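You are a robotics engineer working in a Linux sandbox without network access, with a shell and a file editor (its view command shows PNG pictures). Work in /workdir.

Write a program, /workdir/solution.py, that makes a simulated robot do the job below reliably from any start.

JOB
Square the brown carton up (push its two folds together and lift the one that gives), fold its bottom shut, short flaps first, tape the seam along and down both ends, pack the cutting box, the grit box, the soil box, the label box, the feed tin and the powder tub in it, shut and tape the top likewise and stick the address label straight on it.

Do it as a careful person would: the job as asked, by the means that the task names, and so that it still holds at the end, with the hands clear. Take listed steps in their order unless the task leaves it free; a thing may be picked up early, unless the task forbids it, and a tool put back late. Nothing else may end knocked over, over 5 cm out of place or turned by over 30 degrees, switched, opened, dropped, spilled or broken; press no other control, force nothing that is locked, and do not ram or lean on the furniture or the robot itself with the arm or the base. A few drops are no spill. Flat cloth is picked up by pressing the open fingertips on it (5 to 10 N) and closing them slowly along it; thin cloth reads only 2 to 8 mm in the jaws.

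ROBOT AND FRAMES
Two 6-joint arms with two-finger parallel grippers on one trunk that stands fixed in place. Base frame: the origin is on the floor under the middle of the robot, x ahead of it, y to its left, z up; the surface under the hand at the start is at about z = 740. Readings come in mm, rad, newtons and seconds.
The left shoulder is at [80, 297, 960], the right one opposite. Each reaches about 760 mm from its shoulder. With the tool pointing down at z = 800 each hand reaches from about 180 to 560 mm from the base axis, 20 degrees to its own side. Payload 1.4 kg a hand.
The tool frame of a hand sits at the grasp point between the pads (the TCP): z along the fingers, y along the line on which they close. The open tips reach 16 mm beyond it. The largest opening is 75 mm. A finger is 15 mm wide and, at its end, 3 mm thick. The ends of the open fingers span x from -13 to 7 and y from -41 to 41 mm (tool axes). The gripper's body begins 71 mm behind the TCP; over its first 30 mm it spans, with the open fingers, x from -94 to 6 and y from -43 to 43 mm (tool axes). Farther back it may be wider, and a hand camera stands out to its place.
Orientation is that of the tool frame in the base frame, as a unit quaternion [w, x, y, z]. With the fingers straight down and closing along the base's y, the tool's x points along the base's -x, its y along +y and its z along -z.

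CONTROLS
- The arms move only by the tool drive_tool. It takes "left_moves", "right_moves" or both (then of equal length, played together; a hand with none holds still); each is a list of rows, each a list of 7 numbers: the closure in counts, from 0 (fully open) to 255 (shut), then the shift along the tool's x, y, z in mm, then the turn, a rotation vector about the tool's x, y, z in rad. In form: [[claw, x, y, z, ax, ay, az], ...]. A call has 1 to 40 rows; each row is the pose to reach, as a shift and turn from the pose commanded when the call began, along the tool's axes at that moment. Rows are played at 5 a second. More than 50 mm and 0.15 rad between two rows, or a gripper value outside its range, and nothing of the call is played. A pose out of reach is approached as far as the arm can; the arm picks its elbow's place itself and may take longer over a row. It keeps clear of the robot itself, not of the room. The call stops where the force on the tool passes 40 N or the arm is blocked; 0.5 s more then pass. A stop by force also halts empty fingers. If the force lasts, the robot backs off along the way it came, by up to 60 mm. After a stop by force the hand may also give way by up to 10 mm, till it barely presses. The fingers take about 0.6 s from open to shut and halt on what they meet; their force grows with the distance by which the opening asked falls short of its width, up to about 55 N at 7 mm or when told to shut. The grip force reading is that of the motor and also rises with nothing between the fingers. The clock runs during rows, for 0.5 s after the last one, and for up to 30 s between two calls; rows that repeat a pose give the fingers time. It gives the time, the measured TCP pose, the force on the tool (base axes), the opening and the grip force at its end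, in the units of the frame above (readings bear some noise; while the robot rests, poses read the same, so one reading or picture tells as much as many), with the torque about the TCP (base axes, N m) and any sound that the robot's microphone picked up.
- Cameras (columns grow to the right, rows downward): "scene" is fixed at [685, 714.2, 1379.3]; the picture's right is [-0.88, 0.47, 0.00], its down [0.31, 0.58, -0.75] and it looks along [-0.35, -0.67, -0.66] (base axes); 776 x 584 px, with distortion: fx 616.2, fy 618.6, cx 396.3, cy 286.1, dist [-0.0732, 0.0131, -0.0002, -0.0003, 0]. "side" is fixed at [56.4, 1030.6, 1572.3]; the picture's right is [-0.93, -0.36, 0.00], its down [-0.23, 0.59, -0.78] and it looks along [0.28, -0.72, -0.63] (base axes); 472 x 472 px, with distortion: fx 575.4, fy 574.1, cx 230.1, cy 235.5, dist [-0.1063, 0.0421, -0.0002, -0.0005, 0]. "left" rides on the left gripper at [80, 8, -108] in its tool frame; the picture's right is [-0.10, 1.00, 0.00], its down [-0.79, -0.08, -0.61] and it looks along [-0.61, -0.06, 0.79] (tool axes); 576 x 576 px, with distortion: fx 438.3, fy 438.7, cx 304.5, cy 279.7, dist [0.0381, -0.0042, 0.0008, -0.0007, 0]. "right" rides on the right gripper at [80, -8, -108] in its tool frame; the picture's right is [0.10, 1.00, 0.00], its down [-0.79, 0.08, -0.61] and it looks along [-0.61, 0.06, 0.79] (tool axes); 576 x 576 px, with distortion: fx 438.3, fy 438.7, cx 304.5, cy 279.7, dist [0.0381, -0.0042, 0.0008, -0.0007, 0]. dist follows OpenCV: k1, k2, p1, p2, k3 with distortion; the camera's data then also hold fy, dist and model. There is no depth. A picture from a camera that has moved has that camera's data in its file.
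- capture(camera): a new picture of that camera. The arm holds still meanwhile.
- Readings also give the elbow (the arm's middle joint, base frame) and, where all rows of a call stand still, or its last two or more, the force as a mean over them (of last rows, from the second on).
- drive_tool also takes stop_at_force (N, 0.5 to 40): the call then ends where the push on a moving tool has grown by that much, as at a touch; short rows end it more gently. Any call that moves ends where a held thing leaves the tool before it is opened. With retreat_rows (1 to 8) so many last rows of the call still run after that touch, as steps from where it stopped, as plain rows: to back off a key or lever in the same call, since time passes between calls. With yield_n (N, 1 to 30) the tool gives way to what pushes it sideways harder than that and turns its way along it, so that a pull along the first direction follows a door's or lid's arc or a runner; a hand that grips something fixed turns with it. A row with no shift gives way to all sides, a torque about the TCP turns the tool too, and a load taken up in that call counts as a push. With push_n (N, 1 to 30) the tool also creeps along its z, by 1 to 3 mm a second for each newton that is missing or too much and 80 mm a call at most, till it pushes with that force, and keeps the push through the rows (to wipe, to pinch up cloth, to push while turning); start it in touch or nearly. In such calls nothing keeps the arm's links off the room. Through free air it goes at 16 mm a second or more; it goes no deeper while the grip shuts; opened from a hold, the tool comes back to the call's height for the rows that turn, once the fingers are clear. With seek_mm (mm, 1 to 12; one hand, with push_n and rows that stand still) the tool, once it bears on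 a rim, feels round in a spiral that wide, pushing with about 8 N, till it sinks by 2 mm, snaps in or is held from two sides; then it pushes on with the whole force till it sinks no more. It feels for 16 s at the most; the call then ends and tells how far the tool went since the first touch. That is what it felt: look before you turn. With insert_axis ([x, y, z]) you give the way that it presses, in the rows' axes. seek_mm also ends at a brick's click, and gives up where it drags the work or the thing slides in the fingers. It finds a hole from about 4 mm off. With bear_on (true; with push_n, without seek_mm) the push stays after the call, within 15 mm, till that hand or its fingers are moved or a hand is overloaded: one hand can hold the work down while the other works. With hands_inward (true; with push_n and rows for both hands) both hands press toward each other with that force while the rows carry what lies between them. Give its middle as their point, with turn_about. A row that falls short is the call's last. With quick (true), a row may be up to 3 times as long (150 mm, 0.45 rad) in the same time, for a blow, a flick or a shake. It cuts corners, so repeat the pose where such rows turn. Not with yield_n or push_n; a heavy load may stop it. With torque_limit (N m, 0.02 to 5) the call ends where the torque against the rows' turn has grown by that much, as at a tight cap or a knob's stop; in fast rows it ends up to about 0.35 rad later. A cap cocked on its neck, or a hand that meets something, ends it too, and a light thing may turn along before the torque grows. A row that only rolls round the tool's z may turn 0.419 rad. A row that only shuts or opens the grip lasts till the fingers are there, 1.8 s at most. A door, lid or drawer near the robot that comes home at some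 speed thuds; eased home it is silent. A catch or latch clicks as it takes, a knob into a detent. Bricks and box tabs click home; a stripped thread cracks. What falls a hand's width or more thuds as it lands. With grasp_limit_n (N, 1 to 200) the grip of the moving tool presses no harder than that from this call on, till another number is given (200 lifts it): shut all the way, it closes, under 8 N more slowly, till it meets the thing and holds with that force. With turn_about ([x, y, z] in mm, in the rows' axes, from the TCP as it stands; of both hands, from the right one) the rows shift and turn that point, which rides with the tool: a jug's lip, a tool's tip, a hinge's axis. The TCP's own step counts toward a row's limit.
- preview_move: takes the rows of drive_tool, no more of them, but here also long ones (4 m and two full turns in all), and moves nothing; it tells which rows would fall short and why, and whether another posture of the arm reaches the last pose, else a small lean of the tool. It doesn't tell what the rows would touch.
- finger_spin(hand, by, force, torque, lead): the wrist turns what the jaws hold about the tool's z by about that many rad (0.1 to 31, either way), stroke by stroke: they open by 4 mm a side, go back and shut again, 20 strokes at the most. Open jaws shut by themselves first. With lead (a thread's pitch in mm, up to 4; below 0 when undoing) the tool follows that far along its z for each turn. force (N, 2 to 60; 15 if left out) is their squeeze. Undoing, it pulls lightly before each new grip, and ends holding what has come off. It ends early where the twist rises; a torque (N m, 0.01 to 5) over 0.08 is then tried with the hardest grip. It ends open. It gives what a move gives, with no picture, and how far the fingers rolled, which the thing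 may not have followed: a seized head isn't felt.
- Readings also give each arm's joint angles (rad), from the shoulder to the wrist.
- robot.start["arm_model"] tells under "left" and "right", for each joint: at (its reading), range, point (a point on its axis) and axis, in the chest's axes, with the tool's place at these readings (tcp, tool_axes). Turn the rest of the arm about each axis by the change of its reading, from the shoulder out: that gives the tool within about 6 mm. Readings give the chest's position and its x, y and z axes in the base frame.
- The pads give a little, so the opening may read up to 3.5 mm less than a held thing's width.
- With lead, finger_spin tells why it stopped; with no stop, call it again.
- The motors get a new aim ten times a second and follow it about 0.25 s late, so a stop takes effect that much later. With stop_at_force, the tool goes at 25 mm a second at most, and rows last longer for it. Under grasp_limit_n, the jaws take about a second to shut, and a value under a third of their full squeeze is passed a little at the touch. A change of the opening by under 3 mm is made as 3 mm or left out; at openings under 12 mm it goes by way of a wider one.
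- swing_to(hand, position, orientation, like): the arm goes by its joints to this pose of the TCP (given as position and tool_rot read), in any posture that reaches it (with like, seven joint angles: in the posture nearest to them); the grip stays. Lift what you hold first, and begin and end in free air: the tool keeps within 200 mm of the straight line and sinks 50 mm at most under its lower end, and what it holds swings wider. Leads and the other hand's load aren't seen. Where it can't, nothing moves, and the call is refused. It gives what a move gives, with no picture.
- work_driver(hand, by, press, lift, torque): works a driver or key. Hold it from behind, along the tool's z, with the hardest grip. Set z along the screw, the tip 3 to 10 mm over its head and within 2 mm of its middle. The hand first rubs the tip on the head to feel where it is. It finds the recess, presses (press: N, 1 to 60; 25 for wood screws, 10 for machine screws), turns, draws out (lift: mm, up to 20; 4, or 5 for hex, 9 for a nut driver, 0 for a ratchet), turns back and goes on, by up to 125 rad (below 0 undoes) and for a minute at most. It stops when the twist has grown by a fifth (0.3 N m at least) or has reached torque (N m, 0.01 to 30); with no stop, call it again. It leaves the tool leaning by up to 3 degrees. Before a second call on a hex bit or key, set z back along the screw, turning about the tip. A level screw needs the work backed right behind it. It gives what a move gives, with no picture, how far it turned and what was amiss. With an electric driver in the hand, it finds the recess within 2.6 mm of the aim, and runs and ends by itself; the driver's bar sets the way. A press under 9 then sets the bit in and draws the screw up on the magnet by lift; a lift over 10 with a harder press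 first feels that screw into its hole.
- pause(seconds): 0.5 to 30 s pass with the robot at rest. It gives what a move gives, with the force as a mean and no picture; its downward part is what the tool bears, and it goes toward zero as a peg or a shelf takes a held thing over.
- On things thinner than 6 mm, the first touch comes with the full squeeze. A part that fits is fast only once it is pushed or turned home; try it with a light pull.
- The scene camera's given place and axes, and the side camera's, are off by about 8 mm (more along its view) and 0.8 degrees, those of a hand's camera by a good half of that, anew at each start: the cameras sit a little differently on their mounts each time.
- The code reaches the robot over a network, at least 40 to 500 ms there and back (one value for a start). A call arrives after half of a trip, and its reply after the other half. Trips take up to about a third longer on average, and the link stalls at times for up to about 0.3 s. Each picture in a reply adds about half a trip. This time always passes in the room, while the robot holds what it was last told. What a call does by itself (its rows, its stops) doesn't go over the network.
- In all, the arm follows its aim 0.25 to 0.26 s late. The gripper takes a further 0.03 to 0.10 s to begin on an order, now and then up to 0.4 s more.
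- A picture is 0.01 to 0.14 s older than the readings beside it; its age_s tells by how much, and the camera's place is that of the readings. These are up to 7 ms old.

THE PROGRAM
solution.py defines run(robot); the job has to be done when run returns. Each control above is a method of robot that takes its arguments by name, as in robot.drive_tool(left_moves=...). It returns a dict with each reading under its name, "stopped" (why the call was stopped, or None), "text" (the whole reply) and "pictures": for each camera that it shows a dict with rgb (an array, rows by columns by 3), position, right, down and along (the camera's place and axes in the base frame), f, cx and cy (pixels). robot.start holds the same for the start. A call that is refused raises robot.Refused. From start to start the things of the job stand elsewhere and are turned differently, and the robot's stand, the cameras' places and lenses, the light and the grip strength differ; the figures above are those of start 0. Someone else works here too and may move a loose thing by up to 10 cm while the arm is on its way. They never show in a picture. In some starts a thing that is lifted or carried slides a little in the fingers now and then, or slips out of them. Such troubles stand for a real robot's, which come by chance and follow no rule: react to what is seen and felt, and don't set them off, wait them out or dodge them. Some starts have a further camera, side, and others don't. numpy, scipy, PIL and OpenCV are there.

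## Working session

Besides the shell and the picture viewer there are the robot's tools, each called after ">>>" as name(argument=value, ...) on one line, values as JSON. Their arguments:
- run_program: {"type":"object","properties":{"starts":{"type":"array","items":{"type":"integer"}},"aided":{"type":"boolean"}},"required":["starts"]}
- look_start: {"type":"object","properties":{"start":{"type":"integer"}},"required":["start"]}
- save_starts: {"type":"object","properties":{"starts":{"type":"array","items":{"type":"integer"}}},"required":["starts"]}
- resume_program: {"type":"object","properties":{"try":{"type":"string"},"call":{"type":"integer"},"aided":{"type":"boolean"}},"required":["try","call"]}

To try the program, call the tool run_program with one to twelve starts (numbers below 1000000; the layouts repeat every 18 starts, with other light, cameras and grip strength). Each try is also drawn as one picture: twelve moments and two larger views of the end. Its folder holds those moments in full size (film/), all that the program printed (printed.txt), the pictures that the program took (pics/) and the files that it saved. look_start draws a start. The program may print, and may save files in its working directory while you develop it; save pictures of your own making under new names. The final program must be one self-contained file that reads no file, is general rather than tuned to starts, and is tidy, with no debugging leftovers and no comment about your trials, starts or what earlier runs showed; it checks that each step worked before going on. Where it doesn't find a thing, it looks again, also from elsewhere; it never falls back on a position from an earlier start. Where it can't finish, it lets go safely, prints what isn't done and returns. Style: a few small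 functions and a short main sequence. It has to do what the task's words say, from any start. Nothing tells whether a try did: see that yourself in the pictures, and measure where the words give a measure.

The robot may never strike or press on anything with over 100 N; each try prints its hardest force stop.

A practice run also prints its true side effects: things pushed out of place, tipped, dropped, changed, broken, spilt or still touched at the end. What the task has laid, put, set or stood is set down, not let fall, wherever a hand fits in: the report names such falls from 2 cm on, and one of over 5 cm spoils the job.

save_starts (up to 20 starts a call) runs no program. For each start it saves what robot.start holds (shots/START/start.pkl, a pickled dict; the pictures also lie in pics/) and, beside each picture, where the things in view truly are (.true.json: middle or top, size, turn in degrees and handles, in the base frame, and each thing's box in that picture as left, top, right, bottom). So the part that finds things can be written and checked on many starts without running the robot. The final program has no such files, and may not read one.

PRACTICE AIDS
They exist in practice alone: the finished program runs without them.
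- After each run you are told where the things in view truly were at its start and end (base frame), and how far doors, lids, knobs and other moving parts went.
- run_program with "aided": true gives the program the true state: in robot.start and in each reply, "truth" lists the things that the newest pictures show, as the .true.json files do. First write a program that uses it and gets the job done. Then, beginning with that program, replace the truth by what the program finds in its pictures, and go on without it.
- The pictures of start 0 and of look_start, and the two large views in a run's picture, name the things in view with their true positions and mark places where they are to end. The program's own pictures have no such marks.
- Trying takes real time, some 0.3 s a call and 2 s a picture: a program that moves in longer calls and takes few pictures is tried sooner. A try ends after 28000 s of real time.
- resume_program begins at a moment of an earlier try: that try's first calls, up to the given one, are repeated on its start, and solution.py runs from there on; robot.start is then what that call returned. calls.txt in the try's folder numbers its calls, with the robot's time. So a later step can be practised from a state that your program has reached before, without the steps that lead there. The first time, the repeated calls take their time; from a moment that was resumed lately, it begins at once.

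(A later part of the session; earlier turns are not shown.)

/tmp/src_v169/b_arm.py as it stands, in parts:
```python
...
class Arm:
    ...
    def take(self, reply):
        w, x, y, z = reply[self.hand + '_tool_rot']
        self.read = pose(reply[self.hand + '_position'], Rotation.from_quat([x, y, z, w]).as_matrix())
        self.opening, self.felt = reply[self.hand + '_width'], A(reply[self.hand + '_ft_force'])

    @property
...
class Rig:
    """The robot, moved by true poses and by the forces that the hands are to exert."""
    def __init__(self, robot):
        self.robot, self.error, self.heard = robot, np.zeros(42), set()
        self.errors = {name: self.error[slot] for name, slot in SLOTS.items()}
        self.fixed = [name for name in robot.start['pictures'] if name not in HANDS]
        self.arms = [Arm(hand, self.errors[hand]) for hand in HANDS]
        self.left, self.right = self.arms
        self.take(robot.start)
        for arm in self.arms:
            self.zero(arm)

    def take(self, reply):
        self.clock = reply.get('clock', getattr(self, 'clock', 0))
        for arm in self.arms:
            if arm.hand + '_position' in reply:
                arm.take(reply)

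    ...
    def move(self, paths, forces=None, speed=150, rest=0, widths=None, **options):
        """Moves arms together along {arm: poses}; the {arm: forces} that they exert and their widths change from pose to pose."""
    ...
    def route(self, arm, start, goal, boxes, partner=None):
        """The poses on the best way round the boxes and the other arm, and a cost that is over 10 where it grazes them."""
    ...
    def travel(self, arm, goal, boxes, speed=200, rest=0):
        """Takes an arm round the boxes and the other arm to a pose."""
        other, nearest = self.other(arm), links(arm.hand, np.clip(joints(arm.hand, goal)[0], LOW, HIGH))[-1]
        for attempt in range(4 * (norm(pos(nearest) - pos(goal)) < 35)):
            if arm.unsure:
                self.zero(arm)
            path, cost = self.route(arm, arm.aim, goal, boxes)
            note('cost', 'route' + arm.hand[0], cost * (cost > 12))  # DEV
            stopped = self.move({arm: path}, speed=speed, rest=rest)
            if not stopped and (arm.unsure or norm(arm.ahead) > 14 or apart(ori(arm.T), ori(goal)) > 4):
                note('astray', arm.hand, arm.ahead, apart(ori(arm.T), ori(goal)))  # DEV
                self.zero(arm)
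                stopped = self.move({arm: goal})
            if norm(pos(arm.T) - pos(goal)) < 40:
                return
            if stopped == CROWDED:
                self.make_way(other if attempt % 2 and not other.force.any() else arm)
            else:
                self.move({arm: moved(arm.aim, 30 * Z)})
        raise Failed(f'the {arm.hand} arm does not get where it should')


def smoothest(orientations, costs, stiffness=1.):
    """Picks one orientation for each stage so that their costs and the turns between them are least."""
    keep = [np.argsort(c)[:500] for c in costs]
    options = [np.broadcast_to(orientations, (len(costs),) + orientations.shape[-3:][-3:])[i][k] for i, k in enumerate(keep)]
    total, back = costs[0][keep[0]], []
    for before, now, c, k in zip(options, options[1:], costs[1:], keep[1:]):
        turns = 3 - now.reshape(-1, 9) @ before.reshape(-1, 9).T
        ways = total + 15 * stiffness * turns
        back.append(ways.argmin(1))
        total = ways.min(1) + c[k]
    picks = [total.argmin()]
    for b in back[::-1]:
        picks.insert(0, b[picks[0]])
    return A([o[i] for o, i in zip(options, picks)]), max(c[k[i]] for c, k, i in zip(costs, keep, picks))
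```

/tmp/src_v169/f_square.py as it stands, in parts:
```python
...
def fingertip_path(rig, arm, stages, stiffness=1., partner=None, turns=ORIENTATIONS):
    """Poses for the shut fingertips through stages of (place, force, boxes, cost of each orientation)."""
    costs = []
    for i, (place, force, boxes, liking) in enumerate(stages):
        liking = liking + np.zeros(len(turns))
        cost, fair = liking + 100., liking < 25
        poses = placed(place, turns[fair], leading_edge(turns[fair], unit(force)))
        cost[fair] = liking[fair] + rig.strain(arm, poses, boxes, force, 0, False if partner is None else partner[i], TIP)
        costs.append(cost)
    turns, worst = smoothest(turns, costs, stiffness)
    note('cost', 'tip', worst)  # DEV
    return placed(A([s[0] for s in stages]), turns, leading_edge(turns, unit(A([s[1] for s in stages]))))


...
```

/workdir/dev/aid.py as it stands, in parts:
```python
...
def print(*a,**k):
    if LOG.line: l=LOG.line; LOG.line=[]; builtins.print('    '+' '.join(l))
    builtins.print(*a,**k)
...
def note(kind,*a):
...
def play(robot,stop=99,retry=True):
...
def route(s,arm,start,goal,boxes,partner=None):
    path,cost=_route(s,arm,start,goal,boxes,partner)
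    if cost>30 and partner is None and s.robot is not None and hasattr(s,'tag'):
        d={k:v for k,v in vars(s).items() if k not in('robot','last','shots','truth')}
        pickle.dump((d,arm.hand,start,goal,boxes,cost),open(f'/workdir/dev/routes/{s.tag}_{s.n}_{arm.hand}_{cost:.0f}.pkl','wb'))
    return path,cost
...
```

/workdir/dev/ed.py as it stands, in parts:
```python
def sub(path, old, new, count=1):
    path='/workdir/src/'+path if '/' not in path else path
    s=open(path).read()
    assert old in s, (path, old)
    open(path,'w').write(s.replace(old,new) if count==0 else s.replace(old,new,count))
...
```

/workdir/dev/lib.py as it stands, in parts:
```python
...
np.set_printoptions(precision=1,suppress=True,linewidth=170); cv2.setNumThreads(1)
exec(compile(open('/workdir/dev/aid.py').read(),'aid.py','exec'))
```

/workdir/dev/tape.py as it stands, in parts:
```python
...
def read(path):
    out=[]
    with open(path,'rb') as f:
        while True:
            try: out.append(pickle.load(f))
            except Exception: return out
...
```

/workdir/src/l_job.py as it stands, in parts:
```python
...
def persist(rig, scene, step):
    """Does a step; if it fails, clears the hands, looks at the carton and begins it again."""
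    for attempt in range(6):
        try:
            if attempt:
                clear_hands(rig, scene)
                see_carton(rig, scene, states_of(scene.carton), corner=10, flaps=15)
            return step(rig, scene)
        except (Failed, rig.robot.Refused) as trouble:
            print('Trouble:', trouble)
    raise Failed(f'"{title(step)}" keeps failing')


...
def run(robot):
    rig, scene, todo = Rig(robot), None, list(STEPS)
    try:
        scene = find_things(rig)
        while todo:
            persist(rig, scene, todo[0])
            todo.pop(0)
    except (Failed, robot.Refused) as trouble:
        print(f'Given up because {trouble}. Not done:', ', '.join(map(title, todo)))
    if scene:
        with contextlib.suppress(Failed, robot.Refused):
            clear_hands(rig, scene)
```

```bash
cd /workdir && grep -h '^===' /tmp/logs*/log* | grep -c side; grep -h '^===' /tmp/logs*/log* | grep -v side | wc -l; for d in runs/1[5-7]*_start*; do ls $d/pics 2>/dev/null | grep -q side || echo -n "$(basename $d) "; done; echo; for d in shots/*; do ls $d/pics | grep -q side || echo -n "$(basename $d) "; done; echo; ls shots | wc -l; cat src/g_turn.py
```

```text
48
1
155_start46 

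18

# ---------------------------------------------------------------- turning the carton between both hands

def work_spot(scene, room):
    """A level frame, y along the seam, where the carton stands free and the hands reach it well."""
    spots = A(list(itertools.product(range(372, 443, 10), range(-100, 1, 10), range(130, 147, 4))), float)
    frames = pose(spots * (1, 1, 0), turn(Z, spots[:, 2] - 90))
    cost = norm((spots - (412, -60, 138)) / (15, 25, 5)) ** 2 + crowding(frames, rim(A([90, 125])), room, 35) / 3
    cost += crowding(frames, [(a, b, 0) for a in (-25, 25) for b in (-160, 150)], room, 22) / 3
    return frames[(cost + (np.maximum(0, 95 - scene.on_table(pos(frames))) / 8) ** 2).argmin()]


def somersault(carton, place, degrees):
    """Stages from a carton on the table to one turned head over heels that stands at a place (a level frame, y along the seam)."""
    stages = [carton]
    level = pose(pos(carton.T), axes(Z, np.cross(carton.T[:3, 0] * np.sign(carton.T[1, 0]), Z)))
    own = ori(level).T @ ori(carton.T)
    parts = np.linspace(0, 1, int(abs(degrees) / 22) + 1)
    for part, lift in [(p, 28) for p in parts] + [(1, -1)]:
        frame = between(level, place, part)
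        now = carton.but(T=pose(pos(frame) * (1, 1, 0), ori(frame) @ turn(Y, part * degrees) @ own))
        lowest = min(b.T[2, 3] - np.abs(b.T[2, :3]) @ b.half for b in now.panels())
        stages.append(now.but(T=moved(now.T, (TABLE + lift - lowest) * Z)))
    return stages


def level_frame(carton):
    """The frame on the table under the carton whose y runs along the seam."""
    return pose(pos(carton.T) * (1, 1, 0), axes(Z, np.cross(seam_of(carton), Z)))


def end_paths(rig, frames, room):
    """Paths and directions for shut fingertips that come to bear with one outer edge on the end walls, on the y axis of each frame."""
    paths, ways = {}, {}
    for arm in rig.arms:
        ways[arm] = -arm.side * frames[:, :3, 1]
        places = pos(frames) - (LENGTH / 2 + CARD) * ways[arm]
        liking = [pointing(w, 40) + (np.maximum(0, .6 - np.abs(ORIENTATIONS[:, :, 1] @ w)) / .04) ** 2 for w in ways[arm]]
        stages = [(p, 10 * w, room + [box(T, (380, LENGTH + 2 * CARD, 380))], like) for p, w, T, like in zip(places, ways[arm], frames, liking)]
        near = (places[0] - 20 * ways[arm][0], .01 * ways[arm][0], *stages[0][2:])
        paths[arm] = fingertip_path(rig, arm, [near] + stages, 8)
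    return paths, ways


def carry(rig, carton, place, room, plan, squeeze, degrees=0):
    """Takes the carton between the fingertips of both hands to a place, turning it about its seam on the way.

    The plan's rows are the part of the way, the fingertips' place across the seam and their height.
    """
    plan = A(plan, float)
    frames = between(level_frame(carton), place, plan[:, 0])
    paths, ways = end_paths(rig, frames @ pose(plan[:, 1:2] * X + (TABLE + plan[:, 2:]) * Z), room)
    forces = {arm: squeeze * way for arm, way in ways.items()}
    for arm, path in paths.items():
        arm.width, arm.point = 0, TIP
        rig.travel(arm, path[0], room + carton.panels())
    paths = at_stage(paths, slice(1, None))
    rig.move({arm: moved(path[0], -7 * ways[arm][0]) for arm, path in paths.items()}, speed=50)
    rig.settle(*rig.arms, within=1.5, tries=2)
    rig.move(at_stage(paths, [0, 0]), {arm: [0 * Z, f[0]] for arm, f in forces.items()}, speed=30, rest=2)
    lead = dict.fromkeys(paths, 0)
    for i, frame in list(enumerate(frames))[1:]:
        rig.move({arm: moved(path[i], lead[arm]) for arm, path in paths.items()}, at_stage(forces, i), speed=50)
        if sum(arm.ahead @ ways[arm][i] for arm in paths) > 25:
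            break
        misses, seam = A([arm.ahead + lead[arm] for arm in paths]), frame[:3, 1]
        misses -= np.outer((misses - misses.mean(0)) @ seam, seam)
        lead = {arm: lead[arm] - .6 * miss for arm, miss in zip(paths, misses)}
    rig.move({arm: [moved(arm.aim, -4 * ways[arm][-1]), moved(arm.aim, 25 * (Z - ways[arm][-1]))] for arm in paths}, dict.fromkeys(paths, 0 * Z), speed=60)
    T = place @ inv(frames[0]) @ carton.T
    return resting(carton.but(T=pose(pos(T), turn(place[:3, 1], degrees) @ ori(T))))


def stand_up(rig, carton, place, room):
    """Pinches the upper flap at its left edge, with the right hand as a stop across from it, and stands the tube on end."""
    left, right = rig.arms
    stages = somersault(carton, place, 90)
    k = 1 if carton.T[2, 1] > 0 else 3
    F = carton.flap(k)
    side = np.sign(F[1, 1])
    choices = A(list(itertools.product((50, 58, 66), range(-20, 21, 10), (0, 6, 12))), float)
    tilts = np.r_[1, np.linspace(1, 0, len(stages) - 2), 0]
    paths = A([c.flap(k) @ pose(side * (LENGTH / 2 - 11) * Y + choices[:, :1] * Z, turn(X, side * choices[:, 1])
                                @ turn(Z, -side * tilt * choices[:, 2]) @ axes(-side * Y, -Z)) for c, tilt in zip(stages, tilts)])
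    costs = A([rig.strain(left, T, room, width=26, partner=False, point=np.zeros(3)) for T in (*paths, paths[0] @ pose(-35 * Z))])
    best = (costs.max(0) + norm((choices - (66, 0, 0)) / (16, 20, 9)) ** 2).argmin()
    path, way = paths[:, best], -side * F[:3, 1]
    note('cost', 'pinch', costs[:, best].max())  # DEV
    edge, bulge = apply(F, (-12, -side * (LENGTH / 2 + 2), 55)), (-way @ ORIENTATIONS @ SHANK.T).max(1)
    stop = fingertip_path(rig, right, [(edge, -5 * way, room + carton.panels(), pointing(-Z, 20) + (np.maximum(0, bulge - 8) / 2) ** 2)])[0]
    left.width, left.point, right.width, right.point = 26, np.zeros(3), 0, TIP
    rig.travel(right, moved(stop, 35 * way), room + carton.panels())
    rig.travel(left, moved(path[0], -45 * way), room + carton.panels())
    rig.move({left: moved(path[0], -38 * way), right: moved(stop, 4 * way)}, speed=40)
    rig.settle(left, right, within=1.5, tries=2)
    rig.move({left: path[0], right: stop}, {left: 5 * way, right: -5 * way}, speed=35)
    rig.grip(left, 0)
    rig.move({left: path[0], right: moved(stop, 50 * way + 20 * Z)}, {left: 0 * Z, right: 0 * Z})
    park(rig, right, room + carton.panels())
    left.weight, left.centre = 1.3, apply(inv(path[0]), pos(carton.T))
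    for i in range(1, len(stages) - 1):
        rig.move({left: path[i]}, speed=100)
    left.weight = 0
    rig.move({left: path[-1]}, speed=40, rest=2)
    rig.grip(left, 26)
    rig.move({left: moved(path[-1], -45 * path[-1][:3, 2])}, speed=60)
    return resting(stages[-1].folded({upper_flaps(stages[-1])[0][0]: 16}))


def stands_at(carton, spot, within):
    now = level_frame(carton)
    return norm(pos(now) - pos(spot)) < within and apart(ori(now), ori(spot)) < within / 3


def bring(rig, scene, within, spot=None):
    """Slides the standing carton until it is near enough to a spot, its own if none is given."""
    spot = scene.spot if spot is None else spot
    for _ in range(3):
        if stands_at(scene.carton, spot, within):
            return
        plan = [(part, 0, min(scene.carton.T[2, 3] - TABLE + 15, 115)) for part in (0, .5, .9, 1, 1)]
        see_carton(rig, scene, [carry(rig, scene.carton, spot, scene.room(), plan, 9 if scene.packed else 6)], corner=10)


def lead_flaps(rig, carton, utmost, last, room, choices, wide, narrow):
    """Each hand takes one of its choice of flaps from above between its jaws; they lead the carton to an utmost state and back to a last."""
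    def toward(start, end, part):
        return Carton(between(start.T, end.T, part), *[(1 - part) * getattr(start, key) + part * getattr(end, key) for key in ('corner', 'flaps')])

    def holds(c, k):
        lean = ori(c.but(flaps=.55 * np.minimum(c.flaps, 0)).flap(k))
        return pose(apply(c.flap(k), ways[:, :1] * Y + (FLAP - wide / 9) * Z), lean @ turn(X, ways[:, 1]) @ axes(-Z, Y) @ turn(Z, ways[:, 2]))
    stages = [toward(carton, utmost, part) for part in (0, .33, .67, 1)] + [toward(utmost, last, .5), last]
    ways, paths = A(list(itertools.product(range(-60, 61, 30), range(-60, 61, 10), (0, 180))), float), {}
    for arm, ks in list(zip(rig.arms, choices)) * 2:
        arm.width, arm.point = wide, np.zeros(3)
        options = A([np.concatenate([holds(c, k) for k in ks]) for c in stages])
        partner = paths.get(rig.other(arm), [False] * len(stages))
        costs = [rig.strain(arm, moved(options[i], lift * Z), room + stages[i].panels(), partner=partner[i])
                 for i, lift in [(i, 0) for i in range(len(stages))] + [(0, 38), (-1, 38)]]
        costs = np.max(costs, 0) + np.tile(norm(ways[:, :2] / (60, 40)) ** 2, len(ks))
        note('cost', 'lead', costs.min(), (costs.argmin() // len(ways), *ways[costs.argmin() % len(ways)]))  # DEV
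        paths[arm] = options[:, costs.argmin()]
    for arm, path in paths.items():
        rig.travel(arm, moved(path[0], 38 * Z), room + carton.panels())
    rig.settle(*paths, within=2, tries=2)
    rig.move(at_stage(paths, 0), speed=50)
    rig.move(at_stage(paths, 0), widths=dict.fromkeys(paths, narrow), rest=3)
    rig.move(at_stage(paths, slice(1, 4)), speed=40, rest=6)
    rig.move(at_stage(paths, slice(4, None)), speed=40, rest=2)
    rig.move(at_stage(paths, -1), widths=dict.fromkeys(paths, 30), rest=1)
    rig.move({arm: moved(arm.aim, 38 * Z) for arm in paths}, speed=60)
    return last


def straighten_flaps(rig, scene):
    """Bends the long flaps outward if one leans in over the short ones."""
    carton, longs = scene.carton, upper_flaps(scene.carton)[1]
    if carton.flaps[longs].max() > 9:
        leaning = carton.folded({k: max(20, carton.flaps[k] - 8) for k in longs})
        spread, upright = [carton.folded(dict.fromkeys(longs, bend)) for bend in (-60, -3)]
        see_carton(rig, scene, [lead_flaps(rig, leaning, spread, upright, scene.room(), (longs[1:], longs[:1]), 75, 20)], corner=10, flaps=15)


def true_up(rig, scene):
    """Gets the open tube square and on its spot by its flaps, since it may collapse under a push on its ends."""
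    for past in (97, 103, 136, 136):
        carton, corner = scene.carton, scene.carton.corner
        if carton.flaps.max() > 35 or abs(corner - 90) < 4.5 and stands_at(carton, scene.spot, 20):
            return
        shorts, longs = upper_flaps(carton)
        squared = carton.but(T=scene.spot @ inv(level_frame(carton)) @ carton.T, corner=91.)
        utmost = squared.but(corner=136 if corner < 70 else past if corner < 86 else 90)
        lead_flaps(rig, carton, utmost, squared, scene.room(), (longs[1:], (longs[0], shorts[1])), 30, 0)
        see_carton(rig, scene, [squared, carton], corner=15, flaps=8)
    raise Failed('the standing carton does not stay square')


def stand_on_end(rig, scene):
    if scene.carton.corner < 84:
        square_up(rig, scene)
    standing = stand_up(rig, scene.carton, scene.spot @ pose(14 * Y), scene.room())
    if see_carton(rig, scene, [standing, scene.carton], corner=8, flaps=12).T[2, 2] < .5:
        raise Failed('the carton still lies on its side')


# Lifted by its near side, the carton swings on to the far one; lifted low by its open end, it swings on to its bottom.
LAYING_OVER = (0, -62, 141), (.4, -54, 168), (.8, -40, 195), (1, -25, 216), (1, -20, 216), (1, -12, 182), (1, 5, 150)
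RIGHTING = (0, -43, 52), (.3, -43, 76), (.7, -38, 98), (1, -32, 110), (1, -30, 100), (1, -30, 90)


def tape_on_top(shots, carton):
    top = level_frame(carton) @ pose((TABLE + HEIGHT + FLAP) * Z)
    return fit(shots, lambda n: [outline('tape', top @ flat_pose(n, 0), (48, LENGTH), 6)], (0, 0, 0), (15, 0, 5), (1, 1, .5), (7, 4))[1] > .15


def see_turned(rig, scene, expected):
    """Finds the carton with its bottom taped; if it stands, the tape tells which end is up."""
    carton = see_carton(rig, scene, expected, flaps=10)
    if abs(carton.T[2, 2]) > .5 and tape_on_top(scene.shots, carton) != (carton.T[2, 2] > 0):
        other_way = resting(carton.but(T=pose(pos(carton.T), turn(seam_of(carton), 180.) @ ori(carton.T)), flaps=expected[0].flaps))
        carton = fit_carton(scene.shots, [other_way], 20, 5, flaps=10) or other_way
    scene.carton = resting(carton.folded(dict.fromkeys(range(4), 90)))


def turn_over(rig, scene):
    for attempt in range(5):
        carton = scene.carton
        if carton.T[2, 2] < -.5:
            return
        plan, squeeze = (LAYING_OVER, 9) if carton.T[2, 2] > .5 else (RIGHTING, 8 - attempt)
        see_turned(rig, scene, [carry(rig, carton, scene.spot, scene.room(), plan, squeeze, 90), carton])
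    raise Failed('the carton does not come upright')
```

```bash
cd /workdir && f=$(grep -l "cams \['scene'\]" /tmp/logs*/log*); echo $f; grep -h -e '^===' -e Trouble -e DONE -e FAILED $f; for d in runs/*_start*; do [ -d $d/pics ] && [ $(ls $d/pics | wc -l) -gt 20 ] && { ls $d/pics | grep -q side || echo -n "$(basename $d) "; }; done; echo; ls -d runs/*_start46; cat src/k_label.py
```

```text
019_start0 020_start0 022_start0 
runs/153_start46
runs/154_start46
runs/155_start46


# ---------------------------------------------------------------- the address label
# Its frame lies in its middle: x from the end that juts out of the feeder along its length, z up.

BITE = (13 - LABEL[0] / 2) * X
PICKING = A([(-35, 0, 0), (0, 0, 0), (0, 0, 8), (-12, 0, 30), (-40, 0, 60), (-70, 0, 90)], float)
LAYING = A([(10, 60, 14), (9, 38, 14), (2, 22, 22), (-3, 14, 26)], float)       # run, rise and the hand's pitch


def label_grip(pitch, slant):
    """The hand's pose in the label's frame, with one finger over and one under its free end."""
    return placed(BITE, turn(Z, slant) @ turn(Y, pitch) @ axes(X, Y), TIP)


def picking_path(rig, scene):
    """The hand's poses that pinch the label and draw it off the feeder, and their slant to it."""
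    ways = A(list(itertools.product(range(20, 41, 3), range(-24, 25, 6))), float)
    label = scene.things[FEEDER].T @ LABEL_AT
    paths, body = label @ pose(PICKING)[:, None] @ label_grip(*ways.T), box(label @ pose((30, 0, -40)), (110, 120, 75))
    costs = reach_costs(rig, rig.right, paths, scene.room(FEEDER) + [body], 30).max(0) + norm((ways - (25, 0)) / (8, 10)) ** 2
    note('cost', 'pick', costs.min(), ways[costs.argmin()])  # DEV
    return paths[:, costs.argmin()], ways[costs.argmin(), 1]


def label_place(frame):
    """Where the label belongs on a carton that stands at a level frame: along the middle of the far long flap."""
    return frame @ pose((FLAP / 2, 0, TABLE + HEIGHT + CARD), turn(Z, 90.))


def laying_path(place, slant):
    """The hand's poses that let the label's drooping end touch first and then lower the rest."""
    return place[..., None, :, :] @ pose(LAYING[:, :1] * X + LAYING[:, 1:2] * Z) @ label_grip(LAYING[:, 2], slant)


def labelling_spot(rig, scene):
    """A place for the carton that is clear of the hand at the feeder and handy for laying the label."""
    path, slant = picking_path(rig, scene)
    spots = A(list(itertools.product(range(340, 461, 15), range(-30, 121, 15), range(92, 114, 7))), float)
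    frames, balls = flat_pose(spots - (0, 0, 90), 0), rig.right.balls(30)
    hand = apply(inv(frames)[:, None, None], ball_centres('right', joints('right', path)[0], balls))
    free = (clearance(hand, [box(pose(TABLE * Z), (180, 250, 210))], table=False) - balls[:, 4]).min((1, 2))
    cost = reach_costs(rig, rig.right, laying_path(label_place(frames), slant), scene.room(), 0).max(1) + (np.maximum(0, 25 - free) / 6) ** 2
    cost += crowding(frames, rim(A([90, 160])), scene.room(), 25) + (np.maximum(0, 95 - scene.on_table(pos(frames))) / 8) ** 2
    cost += norm((spots - (390, 20, 100)) / (50, 60, 15)) ** 2
    note('cost', 'lay', cost.min(), spots[cost.argmin()])  # DEV
    return frames[cost.argmin()]


def take_label(rig, scene):
    arm = rig.right
    see_thing(rig, scene, FEEDER)
    path, slant = picking_path(rig, scene)
    arm.width, arm.point = 30, TIP
    rig.travel(arm, path[0], scene.boxes())
    rig.settle(arm)
    rig.move({arm: path[1]}, speed=40)
    rig.settle(arm, tries=2)
    rig.move({arm: path[2]}, widths={arm: 0}, rest=4)
    rig.move({arm: path[3:]}, speed=50)
    arm.load, arm.least = [(0, 0, 60, 40), (0, 0, 95, 40)], -9
    return slant


def label_in_hand(rig, scene, slant):
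    """How the label lies in the fingers, against how it should."""
    due = rig.right.T @ inv(label_grip(0., slant))

    def finder(shots):
        numbers, quality = fit(shots, lambda n: [outline('white', due @ placed(BITE, turn(Y, n[:, 3]), BITE) @ flat_pose(n, 0), LABEL, 5)],
                               (0, 0, 0, 11), (12, 20, 14, 14), (1, 1, 1, 1), (7, 4, 2.5, 1.6), (6, 12, 8, 8))
        note('label', numbers, quality, shots)  # DEV
        return Record(T=flat_pose(numbers, 0)) if quality > .2 else None
    return seek(rig, scene, 'address label', pos(due), finder, arms=[rig.left], distance=330).T


def dab(rig, arm, R, points, stay=False):
    """Presses the fingertips on each of the points."""
    path = placed(np.repeat(points, 3, 0) + np.tile([8, 0, 8], len(points))[:, None] * Z, R, TIP)
    forces = np.tile([0, -7, 0], len(points))[:, None] * Z
    rig.move({arm: path[:len(path) - stay]}, {arm: forces[:len(path) - stay]}, speed=60)


def stick_label(rig, scene, slant):
    """Lays the label down; the left hand presses it on while the right lets go."""
    left, right = rig.arms
    place, boxes = label_place(level_frame(scene.carton)), scene.boxes()
    rig.travel(right, laying_path(place, slant)[0], boxes, speed=120)
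    rig.settle(right)
    path = laying_path(place @ inv(label_in_hand(rig, scene, slant)), slant)
    right.load = []
    for T in path:
        rig.move({right: T}, speed=30)
        rig.settle(right, tries=2)
    spots = apply(place, np.linspace(47, -47, 7)[:, None] * X)
    turns = level_jaws(place[:3, 1], np.arange(-40, 41, 10))
    left.width, left.point = 38, TIP
    costs = sum(rig.strain(left, placed(p, turns, TIP), boxes, -7 * Z) for p in spots[[0, 3]]) + (angle(turns[:, :, 2], -Z) / 20) ** 2
    R = turns[costs.argmin()]
    rig.travel(left, placed(spots[0] + 25 * Z, R, TIP), boxes)
    dab(rig, left, R, spots[:4], stay=True)
    rig.move({right: path[-1]}, widths={right: 8}, rest=3)
    rig.move({right: moved(path[-1], A([-25 * place[:3, 0], 35 * Z - 60 * place[:3, 0]]))}, speed=30)
    park(rig, right, boxes)
    dab(rig, left, R, spots[3:])
    rig.move({left: moved(left.aim, 50 * Z)})


def label_carton(rig, scene):
    bring(rig, scene, 15)
    stick_label(rig, scene, take_label(rig, scene))
    place = label_place(level_frame(see_carton(rig, scene, shift=40)))

    def finder(shots):
        numbers, quality = fit(shots, lambda n: [outline('white', place @ flat_pose(n, 0), LABEL, 5)], (0, 0, 0), (60, 60, 45), (1, 1, 1))
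        note('label', numbers, quality, shots)  # DEV
        return Record(shift=norm(numbers[:2]), turn=abs(numbers[2])) if quality > .2 else None
    off = seek(rig, scene, 'label on the carton', pos(place), finder, arms=[rig.left], distance=330)
    if off.shift > 25 or off.turn > 6:
        print(f'The label sits {off.shift:.0f} mm and {off.turn:.0f} degrees off; it cannot be moved again.')


def put_gun_back(rig, scene):
    """Moves the carton over to where it is to be labelled and the gun to its own place."""
    now, scene.things[GUN].T = scene.things[GUN].T, scene.home
    scene.spot = labelling_spot(rig, scene)
    scene.things[GUN].T = now
    bring(rig, scene, 15)
    shift_gun(rig, scene, scene.home)
```

```bash
cd /workdir && cat > dev/lint.py <<'EOF'
import ast,sys,re,builtins
s=open(sys.argv[1]).read(); t=ast.parse(s)
names=lambda n,c:[x.id for x in ast.walk(n) if isinstance(x,ast.Name) and isinstance(x.ctx,c)]
loads=set(names(t,ast.Load)); attrs={x.attr for x in ast.walk(t) if isinstance(x,ast.Attribute) and isinstance(x.ctx,ast.Load)}
for n in t.body:
    d=[n.name] if isinstance(n,(ast.FunctionDef,ast.ClassDef)) else names(n,ast.Store) if isinstance(n,ast.Assign) else [(a.asname or a.name) for a in n.names] if isinstance(n,(ast.Import,ast.ImportFrom)) else []
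    for x in d:
        if x not in loads and x!='run': print('unused global',x)
for c in [n for n in t.body if isinstance(n,ast.ClassDef)]:
    for f in c.body:
        if isinstance(f,ast.FunctionDef) and f.name not in attrs and f.name[0]!='_': print('unused method',c.name,f.name)
for x in {x.attr for x in ast.walk(t) if isinstance(x,ast.Attribute) and isinstance(x.ctx,ast.Store)}-attrs: print('attr never read',x)
long=[]
for f in [n for n in ast.walk(t) if isinstance(n,ast.FunctionDef)]:
    l=set(names(f,ast.Load)); u=[x for x in dict.fromkeys(names(f,ast.Store)+[a.arg for a in f.args.args]) if x not in l and x not in('_','self')]
    if u: print('unused in',f.name,u)
    long.append((f.end_lineno-f.lineno+1,f.name))
defined=set(names(t,ast.Store))|{n.name for n in ast.walk(t) if isinstance(n,(ast.FunctionDef,ast.ClassDef))}|{a.arg for n in ast.walk(t) if isinstance(n,ast.arguments) for a in n.args+n.kwonlyargs+[x for x in(n.vararg,n.kwarg) if x]}|{(a.asname or a.name) for n in ast.walk(t) if isinstance(n,(ast.Import,ast.ImportFrom)) for a in n.names}|{n.name for n in ast.walk(t) if isinstance(n,ast.ExceptHandler)}
print('undefined',loads-defined-set(dir(builtins)))
print(len(long),'functions; longest',sorted(long)[::-1][:8]); print('lines >140:',sum(len(l)>140 for l in s.splitlines()),'max',max(map(len,s.splitlines())))
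print([l.strip() for l in s.splitlines() if re.search(r'\b(start \d|trial|earlier run|runs? \d|debug)',l,re.I)])
EOF
python3 dev/build.py /tmp/b.py && python3 dev/lint.py /tmp/b.py; cat dev/ed.py; sed -n 40,224p src/a_geo.py | grep -n -A200 'arm' | sed -n 1,130p
```

```text
2401 lines
attr never read clock
attr never read felt
unused in fingertip_path ['worst']
unused in travel ['cost']
undefined set()
231 functions; longest [(41, 'adjust'), (38, 'route'), (33, 'stand_up'), (31, 'fold_long_flaps'), (28, 'lead_flaps'), (28, 'grasp'), (27, 'tracks'), (27, 'carry')]
lines >140: 24 max 155
[]
def sub(path, old, new, count=1):
    path='/workdir/src/'+path if '/' not in path else path
    s=open(path).read()
    assert old in s, (path, old)
    open(path,'w').write(s.replace(old,new) if count==0 else s.replace(old,new,count))
def swap(path, first, nxt, new):
    path='/workdir/src/'+path if '/' not in path else path
    s=open(path).read(); a=s.index(first); b=s.index(nxt,a+1) if nxt else len(s)
    open(path,'w').write(s[:a]+new+s[b:])
94:# ---------------------------------------------------------------- the arms' build
95-
96-HANDS = ('left', 'right')
97-SIDE = {'left': 1, 'right': -1}
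98-DOWN = axes(-Z, -X)
99-FORWARD = axes(X, -Z)
100-TIP, BEYOND = A([-1., 0, 16]), A([0, 0, 60.])
101-FINGER = ((14.5, -8, 3), (0, -17, 6), (-20, -30, 9), (-35, -48, 15), (-52, -75, 24))    # z, least x, thickness
102-JOINTS = ((Z, (60, 0, 960)), (Y, (20, 0, 0)), (Y, (0, 0, 264)), (Y, (245, 0, 60)), (Z, (74, 0, 0)), (X, (0, 0, 0)))
103-LOW = A([-2.5, -1.536, .3, -1.536, -1.536, -2.059])
104-HIGH = A([2.5, 2.059, 3.054, 1.536, 1.536, 2.059])
105-STIFFNESS = A([80, 80, 80, 10, 10, 10.])                  # of the motors, N m / rad
106-FLEX = np.radians([.05, .05, .03, .35, 1.4, .6])          # behind the motors, rad / N m
107-GIVE = FLEX / 2                                           # the same under a load on the tool
108-FRICTION = np.radians([.27, .57, .55, .45, .48, .39])     # how far a joint trails its command
109-MASSES = ((1, (0, 0, 132), 1.4), (2, (122, 0, 55), 1.), (3, (40, 0, 20), .45), (4, (0, 0, 0), .4), (5, (70, 0, 0), .7))
110-
111-
112-def links(hand, q):
113-    """The frames of the six links and of the tool."""
114-    T, frames = pose(300 * SIDE[hand] * Y), []
115-    for (axis, offset), a in zip(JOINTS, np.moveaxis(q - [0, 0, np.pi / 2, 0, 0, 0], -1, 0)):
116-        T = T @ pose(offset, rot(a[..., None] * axis))
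117-        frames.append(T)
118-    return frames + [T @ pose((166.3, 0, -44), FORWARD)]
119-
120-
121-def joints(hand, T):
122-    """The joint angles for a tool pose, and their least margin to a limit (below 0: out of reach)."""
123-    x, y, z = np.moveaxis(apply(T, (-44, 0, -166.3)) - (60, 300 * SIDE[hand], 960), -1, 0)
124-    swivel = np.arctan2(y, x)
125-    R = rot(-swivel[..., None] * Z) @ ori(T) @ FORWARD.T
126-    pitch = np.arctan2(-R[..., 2, 0], R[..., 0, 0])
127-    out, up, fore = np.hypot(x, y) - 20 - 74 * np.cos(pitch), z + 74 * np.sin(pitch), np.hypot(245, 60)
128-    bend = np.arccos(np.clip((out ** 2 + up ** 2 - 264 ** 2 - fore ** 2) / (2 * 264 * fore), -1, 1))
129-    shoulder = np.arctan2(out, up) - np.arctan2(fore * np.sin(bend), 264 + fore * np.cos(bend))
130-    elbow = bend + np.arctan2(60, 245)
131-    q = np.stack([swivel, shoulder, elbow, (pitch - shoulder - elbow + 1.5 * np.pi) % (2 * np.pi) - np.pi,
132-                  np.arcsin(np.clip(R[..., 1, 0], -1, 1)), np.arctan2(-R[..., 1, 2], R[..., 1, 1])], -1)
133-    return q, np.minimum(np.minimum(q - LOW, HIGH - q).min(-1), (264 + fore - np.hypot(out, up)) / 100)
134-
135-
136-def torques(frames, point, force):
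137-    """The joint torques (N m) of a force that acts at a point."""
138-    return np.stack([(times(ori(T), axis) * np.cross(point - pos(T), force)).sum(-1) / 1000
139-                     for T, (axis, _) in zip(frames, JOINTS)], -1)
140-
141-
142-def sag(frames):
143:    """How far the joints bend under the arm's own weight."""
144-    return FLEX * sum(torques(frames, apply(frames[k], centre), -9.81 * mass * Z) * (np.arange(6) <= k)
145-                      for k, centre, mass in MASSES)
146-
147-
148-def hull(hand, width):
149:    """Balls that outline an arm, as rows of link, x, y, z and radius."""
150-    balls = [(1, 0, 0, z, 42) for z in (130, 200, 264)] + [(2, x, 0, 60, 38) for x in (60, 120, 180, 245)]
151-    balls += [(3, 40, 0, 45, 35), (3, 74, 0, 58, 38), (4, 0, 0, 0, 34), (4, 45, 0, 0, 34),
152-              (6, 80, 8 * SIDE[hand], -108, 21), (6, 52, 0, -115, 9), (6, 36, 0, -117, 9), (6, 20, 0, -120, 9)]
153-    balls += [(6, x, y, -80, 10) for x in (-84, -58, -30, -4) for y in (-33, 0, 33)]
154-    balls += [(6, x, side * (width / 2 + 22), -66, 9) for x in (-85, -58, -30, -3) for side in (-1, 1)]
155-    for z, back, thick in FINGER:
156-        balls += [(6, x, side * (width + thick) / 2, z, thick / 2) for side in (-1, 1)
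157-                  for x in np.linspace(back + thick / 2, 6 - thick / 2, 2 if z > -10 else 3)]
158-    return A(balls, float)
159-
160-
161-def ball_centres(hand, q, balls):
162-    frames = np.stack(links(hand, q), -3)
163-    return apply(frames[..., balls[:, 0].astype(int), :, :], balls[:, 1:4])
164-
165-
166-def clearance(points, boxes, table=True):
167-    """Each point's distance from the table top and the nearest box (below 0: inside)."""
168-    flat = points.reshape(-1, 3).astype(np.float32)
169-    least = flat[:, 2] - np.float32(TABLE if table else 0)
170-    for b in boxes:
171-        d = np.abs(ori(b.T).T.astype(np.float32) @ (flat - pos(b.T).astype(np.float32)).T) - b.half[:, None].astype(np.float32)
172-        least = np.minimum(least, np.sqrt((np.maximum(d, 0) ** 2).sum(0)) + np.minimum(d.max(0), 0))
173-    return least.reshape(points.shape[:-1])
174-
175-
176-def spread_orientations():
177-    k = np.arange(260)
178-    z = times(turn(Z, 137.508 * k), np.stack([np.sqrt(1 - (k / 130 - .996) ** 2), 0 * k, k / 130 - .996], -1))
179-    z = z[(z[:, 2] < .2) & (z[:, 0] > -.45)]
180-    return (axes(z, X + Z + .01 * Y)[:, None] @ turn(Z, np.arange(0, 360, 18))).reshape(-1, 3, 3)
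181-
182-
183-ORIENTATIONS = spread_orientations()
184-BODY = [box(pose(middle), size) for middle, size in (((0, 0, 890), (300, 860, 60)), ((0, 0, 800), (336, 500, 100)), ((0, 0, 1250), (120, 100, 700)),
185-                                                     ((60, 300, 950), (90, 90, 70)), ((60, -300, 950), (90, 90, 70)))]
```

```bash
cd /workdir/dev && cat > /tmp/e.py <<'EOF'
from ed import *
sub('b_arm.py',"""        self.opening, self.felt = reply[self.hand + '_width'], A(reply[self.hand + '_ft_force'])
""","""        self.opening = reply[self.hand + '_width']
        self.felt = A(reply[self.hand + '_ft_force'])  # DEV
""")
sub('b_arm.py',"getattr(self, 'clock', 0))\n","getattr(self, 'clock', 0))  # DEV\n")
sub('b_arm.py',"""            path, cost = self.route(arm, arm.aim, goal, boxes)
            note('cost', 'route' + arm.hand[0], cost * (cost > 12))  # DEV
            stopped = self.move({arm: path}, speed=speed, rest=rest)
""","""            stopped = self.move({arm: self.route(arm, arm.aim, goal, boxes)[0]}, speed=speed, rest=rest)
""")
sub('b_arm.py',"""    return A([o[i] for o, i in zip(options, picks)]), max(c[k[i]] for c, k, i in zip(costs, keep, picks))
""","""    note('cost', 'tip', max(c[k[i]] for c, k, i in zip(costs, keep, picks)))  # DEV
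    return A([o[i] for o, i in zip(options, picks)])
""")
sub('b_arm.py',"""    options = [np.broadcast_to(orientations, (len(costs),) + orientations.shape[-3:][-3:])[i][k] for i, k in enumerate(keep)]
""","""    options = [orientations[k] for k in keep]
""")
sub('f_square.py',"""    turns, worst = smoothest(turns, costs, stiffness)
    note('cost', 'tip', worst)  # DEV
""","""    turns = smoothest(turns, costs, stiffness)
""")
sub('b_arm.py',"""        self.robot, self.error, self.heard = robot, np.zeros(42), set()
""","""        self.robot, self.error, self.heard = robot, np.zeros(42), set()
""")
sub('l_job.py',"""        except (Failed, rig.robot.Refused) as trouble:
""","""        except (Failed, ValueError, rig.robot.Refused) as trouble:
""")
sub('l_job.py',"""    except (Failed, robot.Refused) as trouble:
""","""    except (Failed, ValueError, robot.Refused) as trouble:
""")
sub('/workdir/dev/aid.py',"""    if cost>30 and partner is None""","""    if partner is None and cost>12: note('cost','route'+arm.hand[0],cost)
    if cost>30 and partner is None""")
EOF
grep -n 'smoothest(' ../src/*.py; PYTHONPATH=. python3 /tmp/e.py; cd ..; python3 dev/build.py /tmp/b.py && python3 dev/lint.py /tmp/b.py; awk 'length>140{print FILENAME":"FNR": "length}' src/*.py | tr '\n' ' '; cat > dev/exp.py <<'EOF'
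from lib import *
_init=Rig.__init__
def init(s,robot):
    _init(s,robot); s.fixed=['scene']
Rig.__init__=init
def run(robot):
    play(robot)
EOF
cd dev; rm -f log*; rm -f states/*.pkl.old; find states -mmin +240 -delete; python3 -c "import exp"; cat ../solution.py | head -3
```

```text
../src/b_arm.py:319:def smoothest(orientations, costs, stiffness=1.):
../src/f_square.py:35:    turns, worst = smoothest(turns, costs, stiffness)
2399 lines
undefined set()
231 functions; longest [(41, 'adjust'), (38, 'route'), (33, 'stand_up'), (31, 'fold_long_flaps'), (28, 'lead_flaps'), (28, 'grasp'), (27, 'tracks'), (27, 'carry')]
lines >140: 24 max 155
[]
src/a_geo.py:130: 148 src/a_geo.py:223: 148 src/b_arm.py:235: 148 src/d_calib.py:15: 145 src/e_see.py:111: 143 src/e_see.py:167: 142 src/e_see.py:279: 143 src/f_square.py:186: 154 src/g_turn.py:39: 144 src/g_turn.py:69: 155 src/g_turn.py:126: 141 src/g_turn.py:128: 147 src/g_turn.py:132: 142 src/g_turn.py:162: 142 src/g_turn.py:194: 142 src/h_shut.py:64: 153 src/i_tape.py:181: 149 src/i_tape.py:216: 153 src/j_pack.py:18: 145 src/j_pack.py:72: 148 src/j_pack.py:99: 150 src/j_pack.py:251: 145 src/j_pack.py:263: 148 src/k_label.py:43: 141 import sys; sys.path.insert(0,'/workdir/dev')
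def run(robot):
    import contextlib, traceback, os
```

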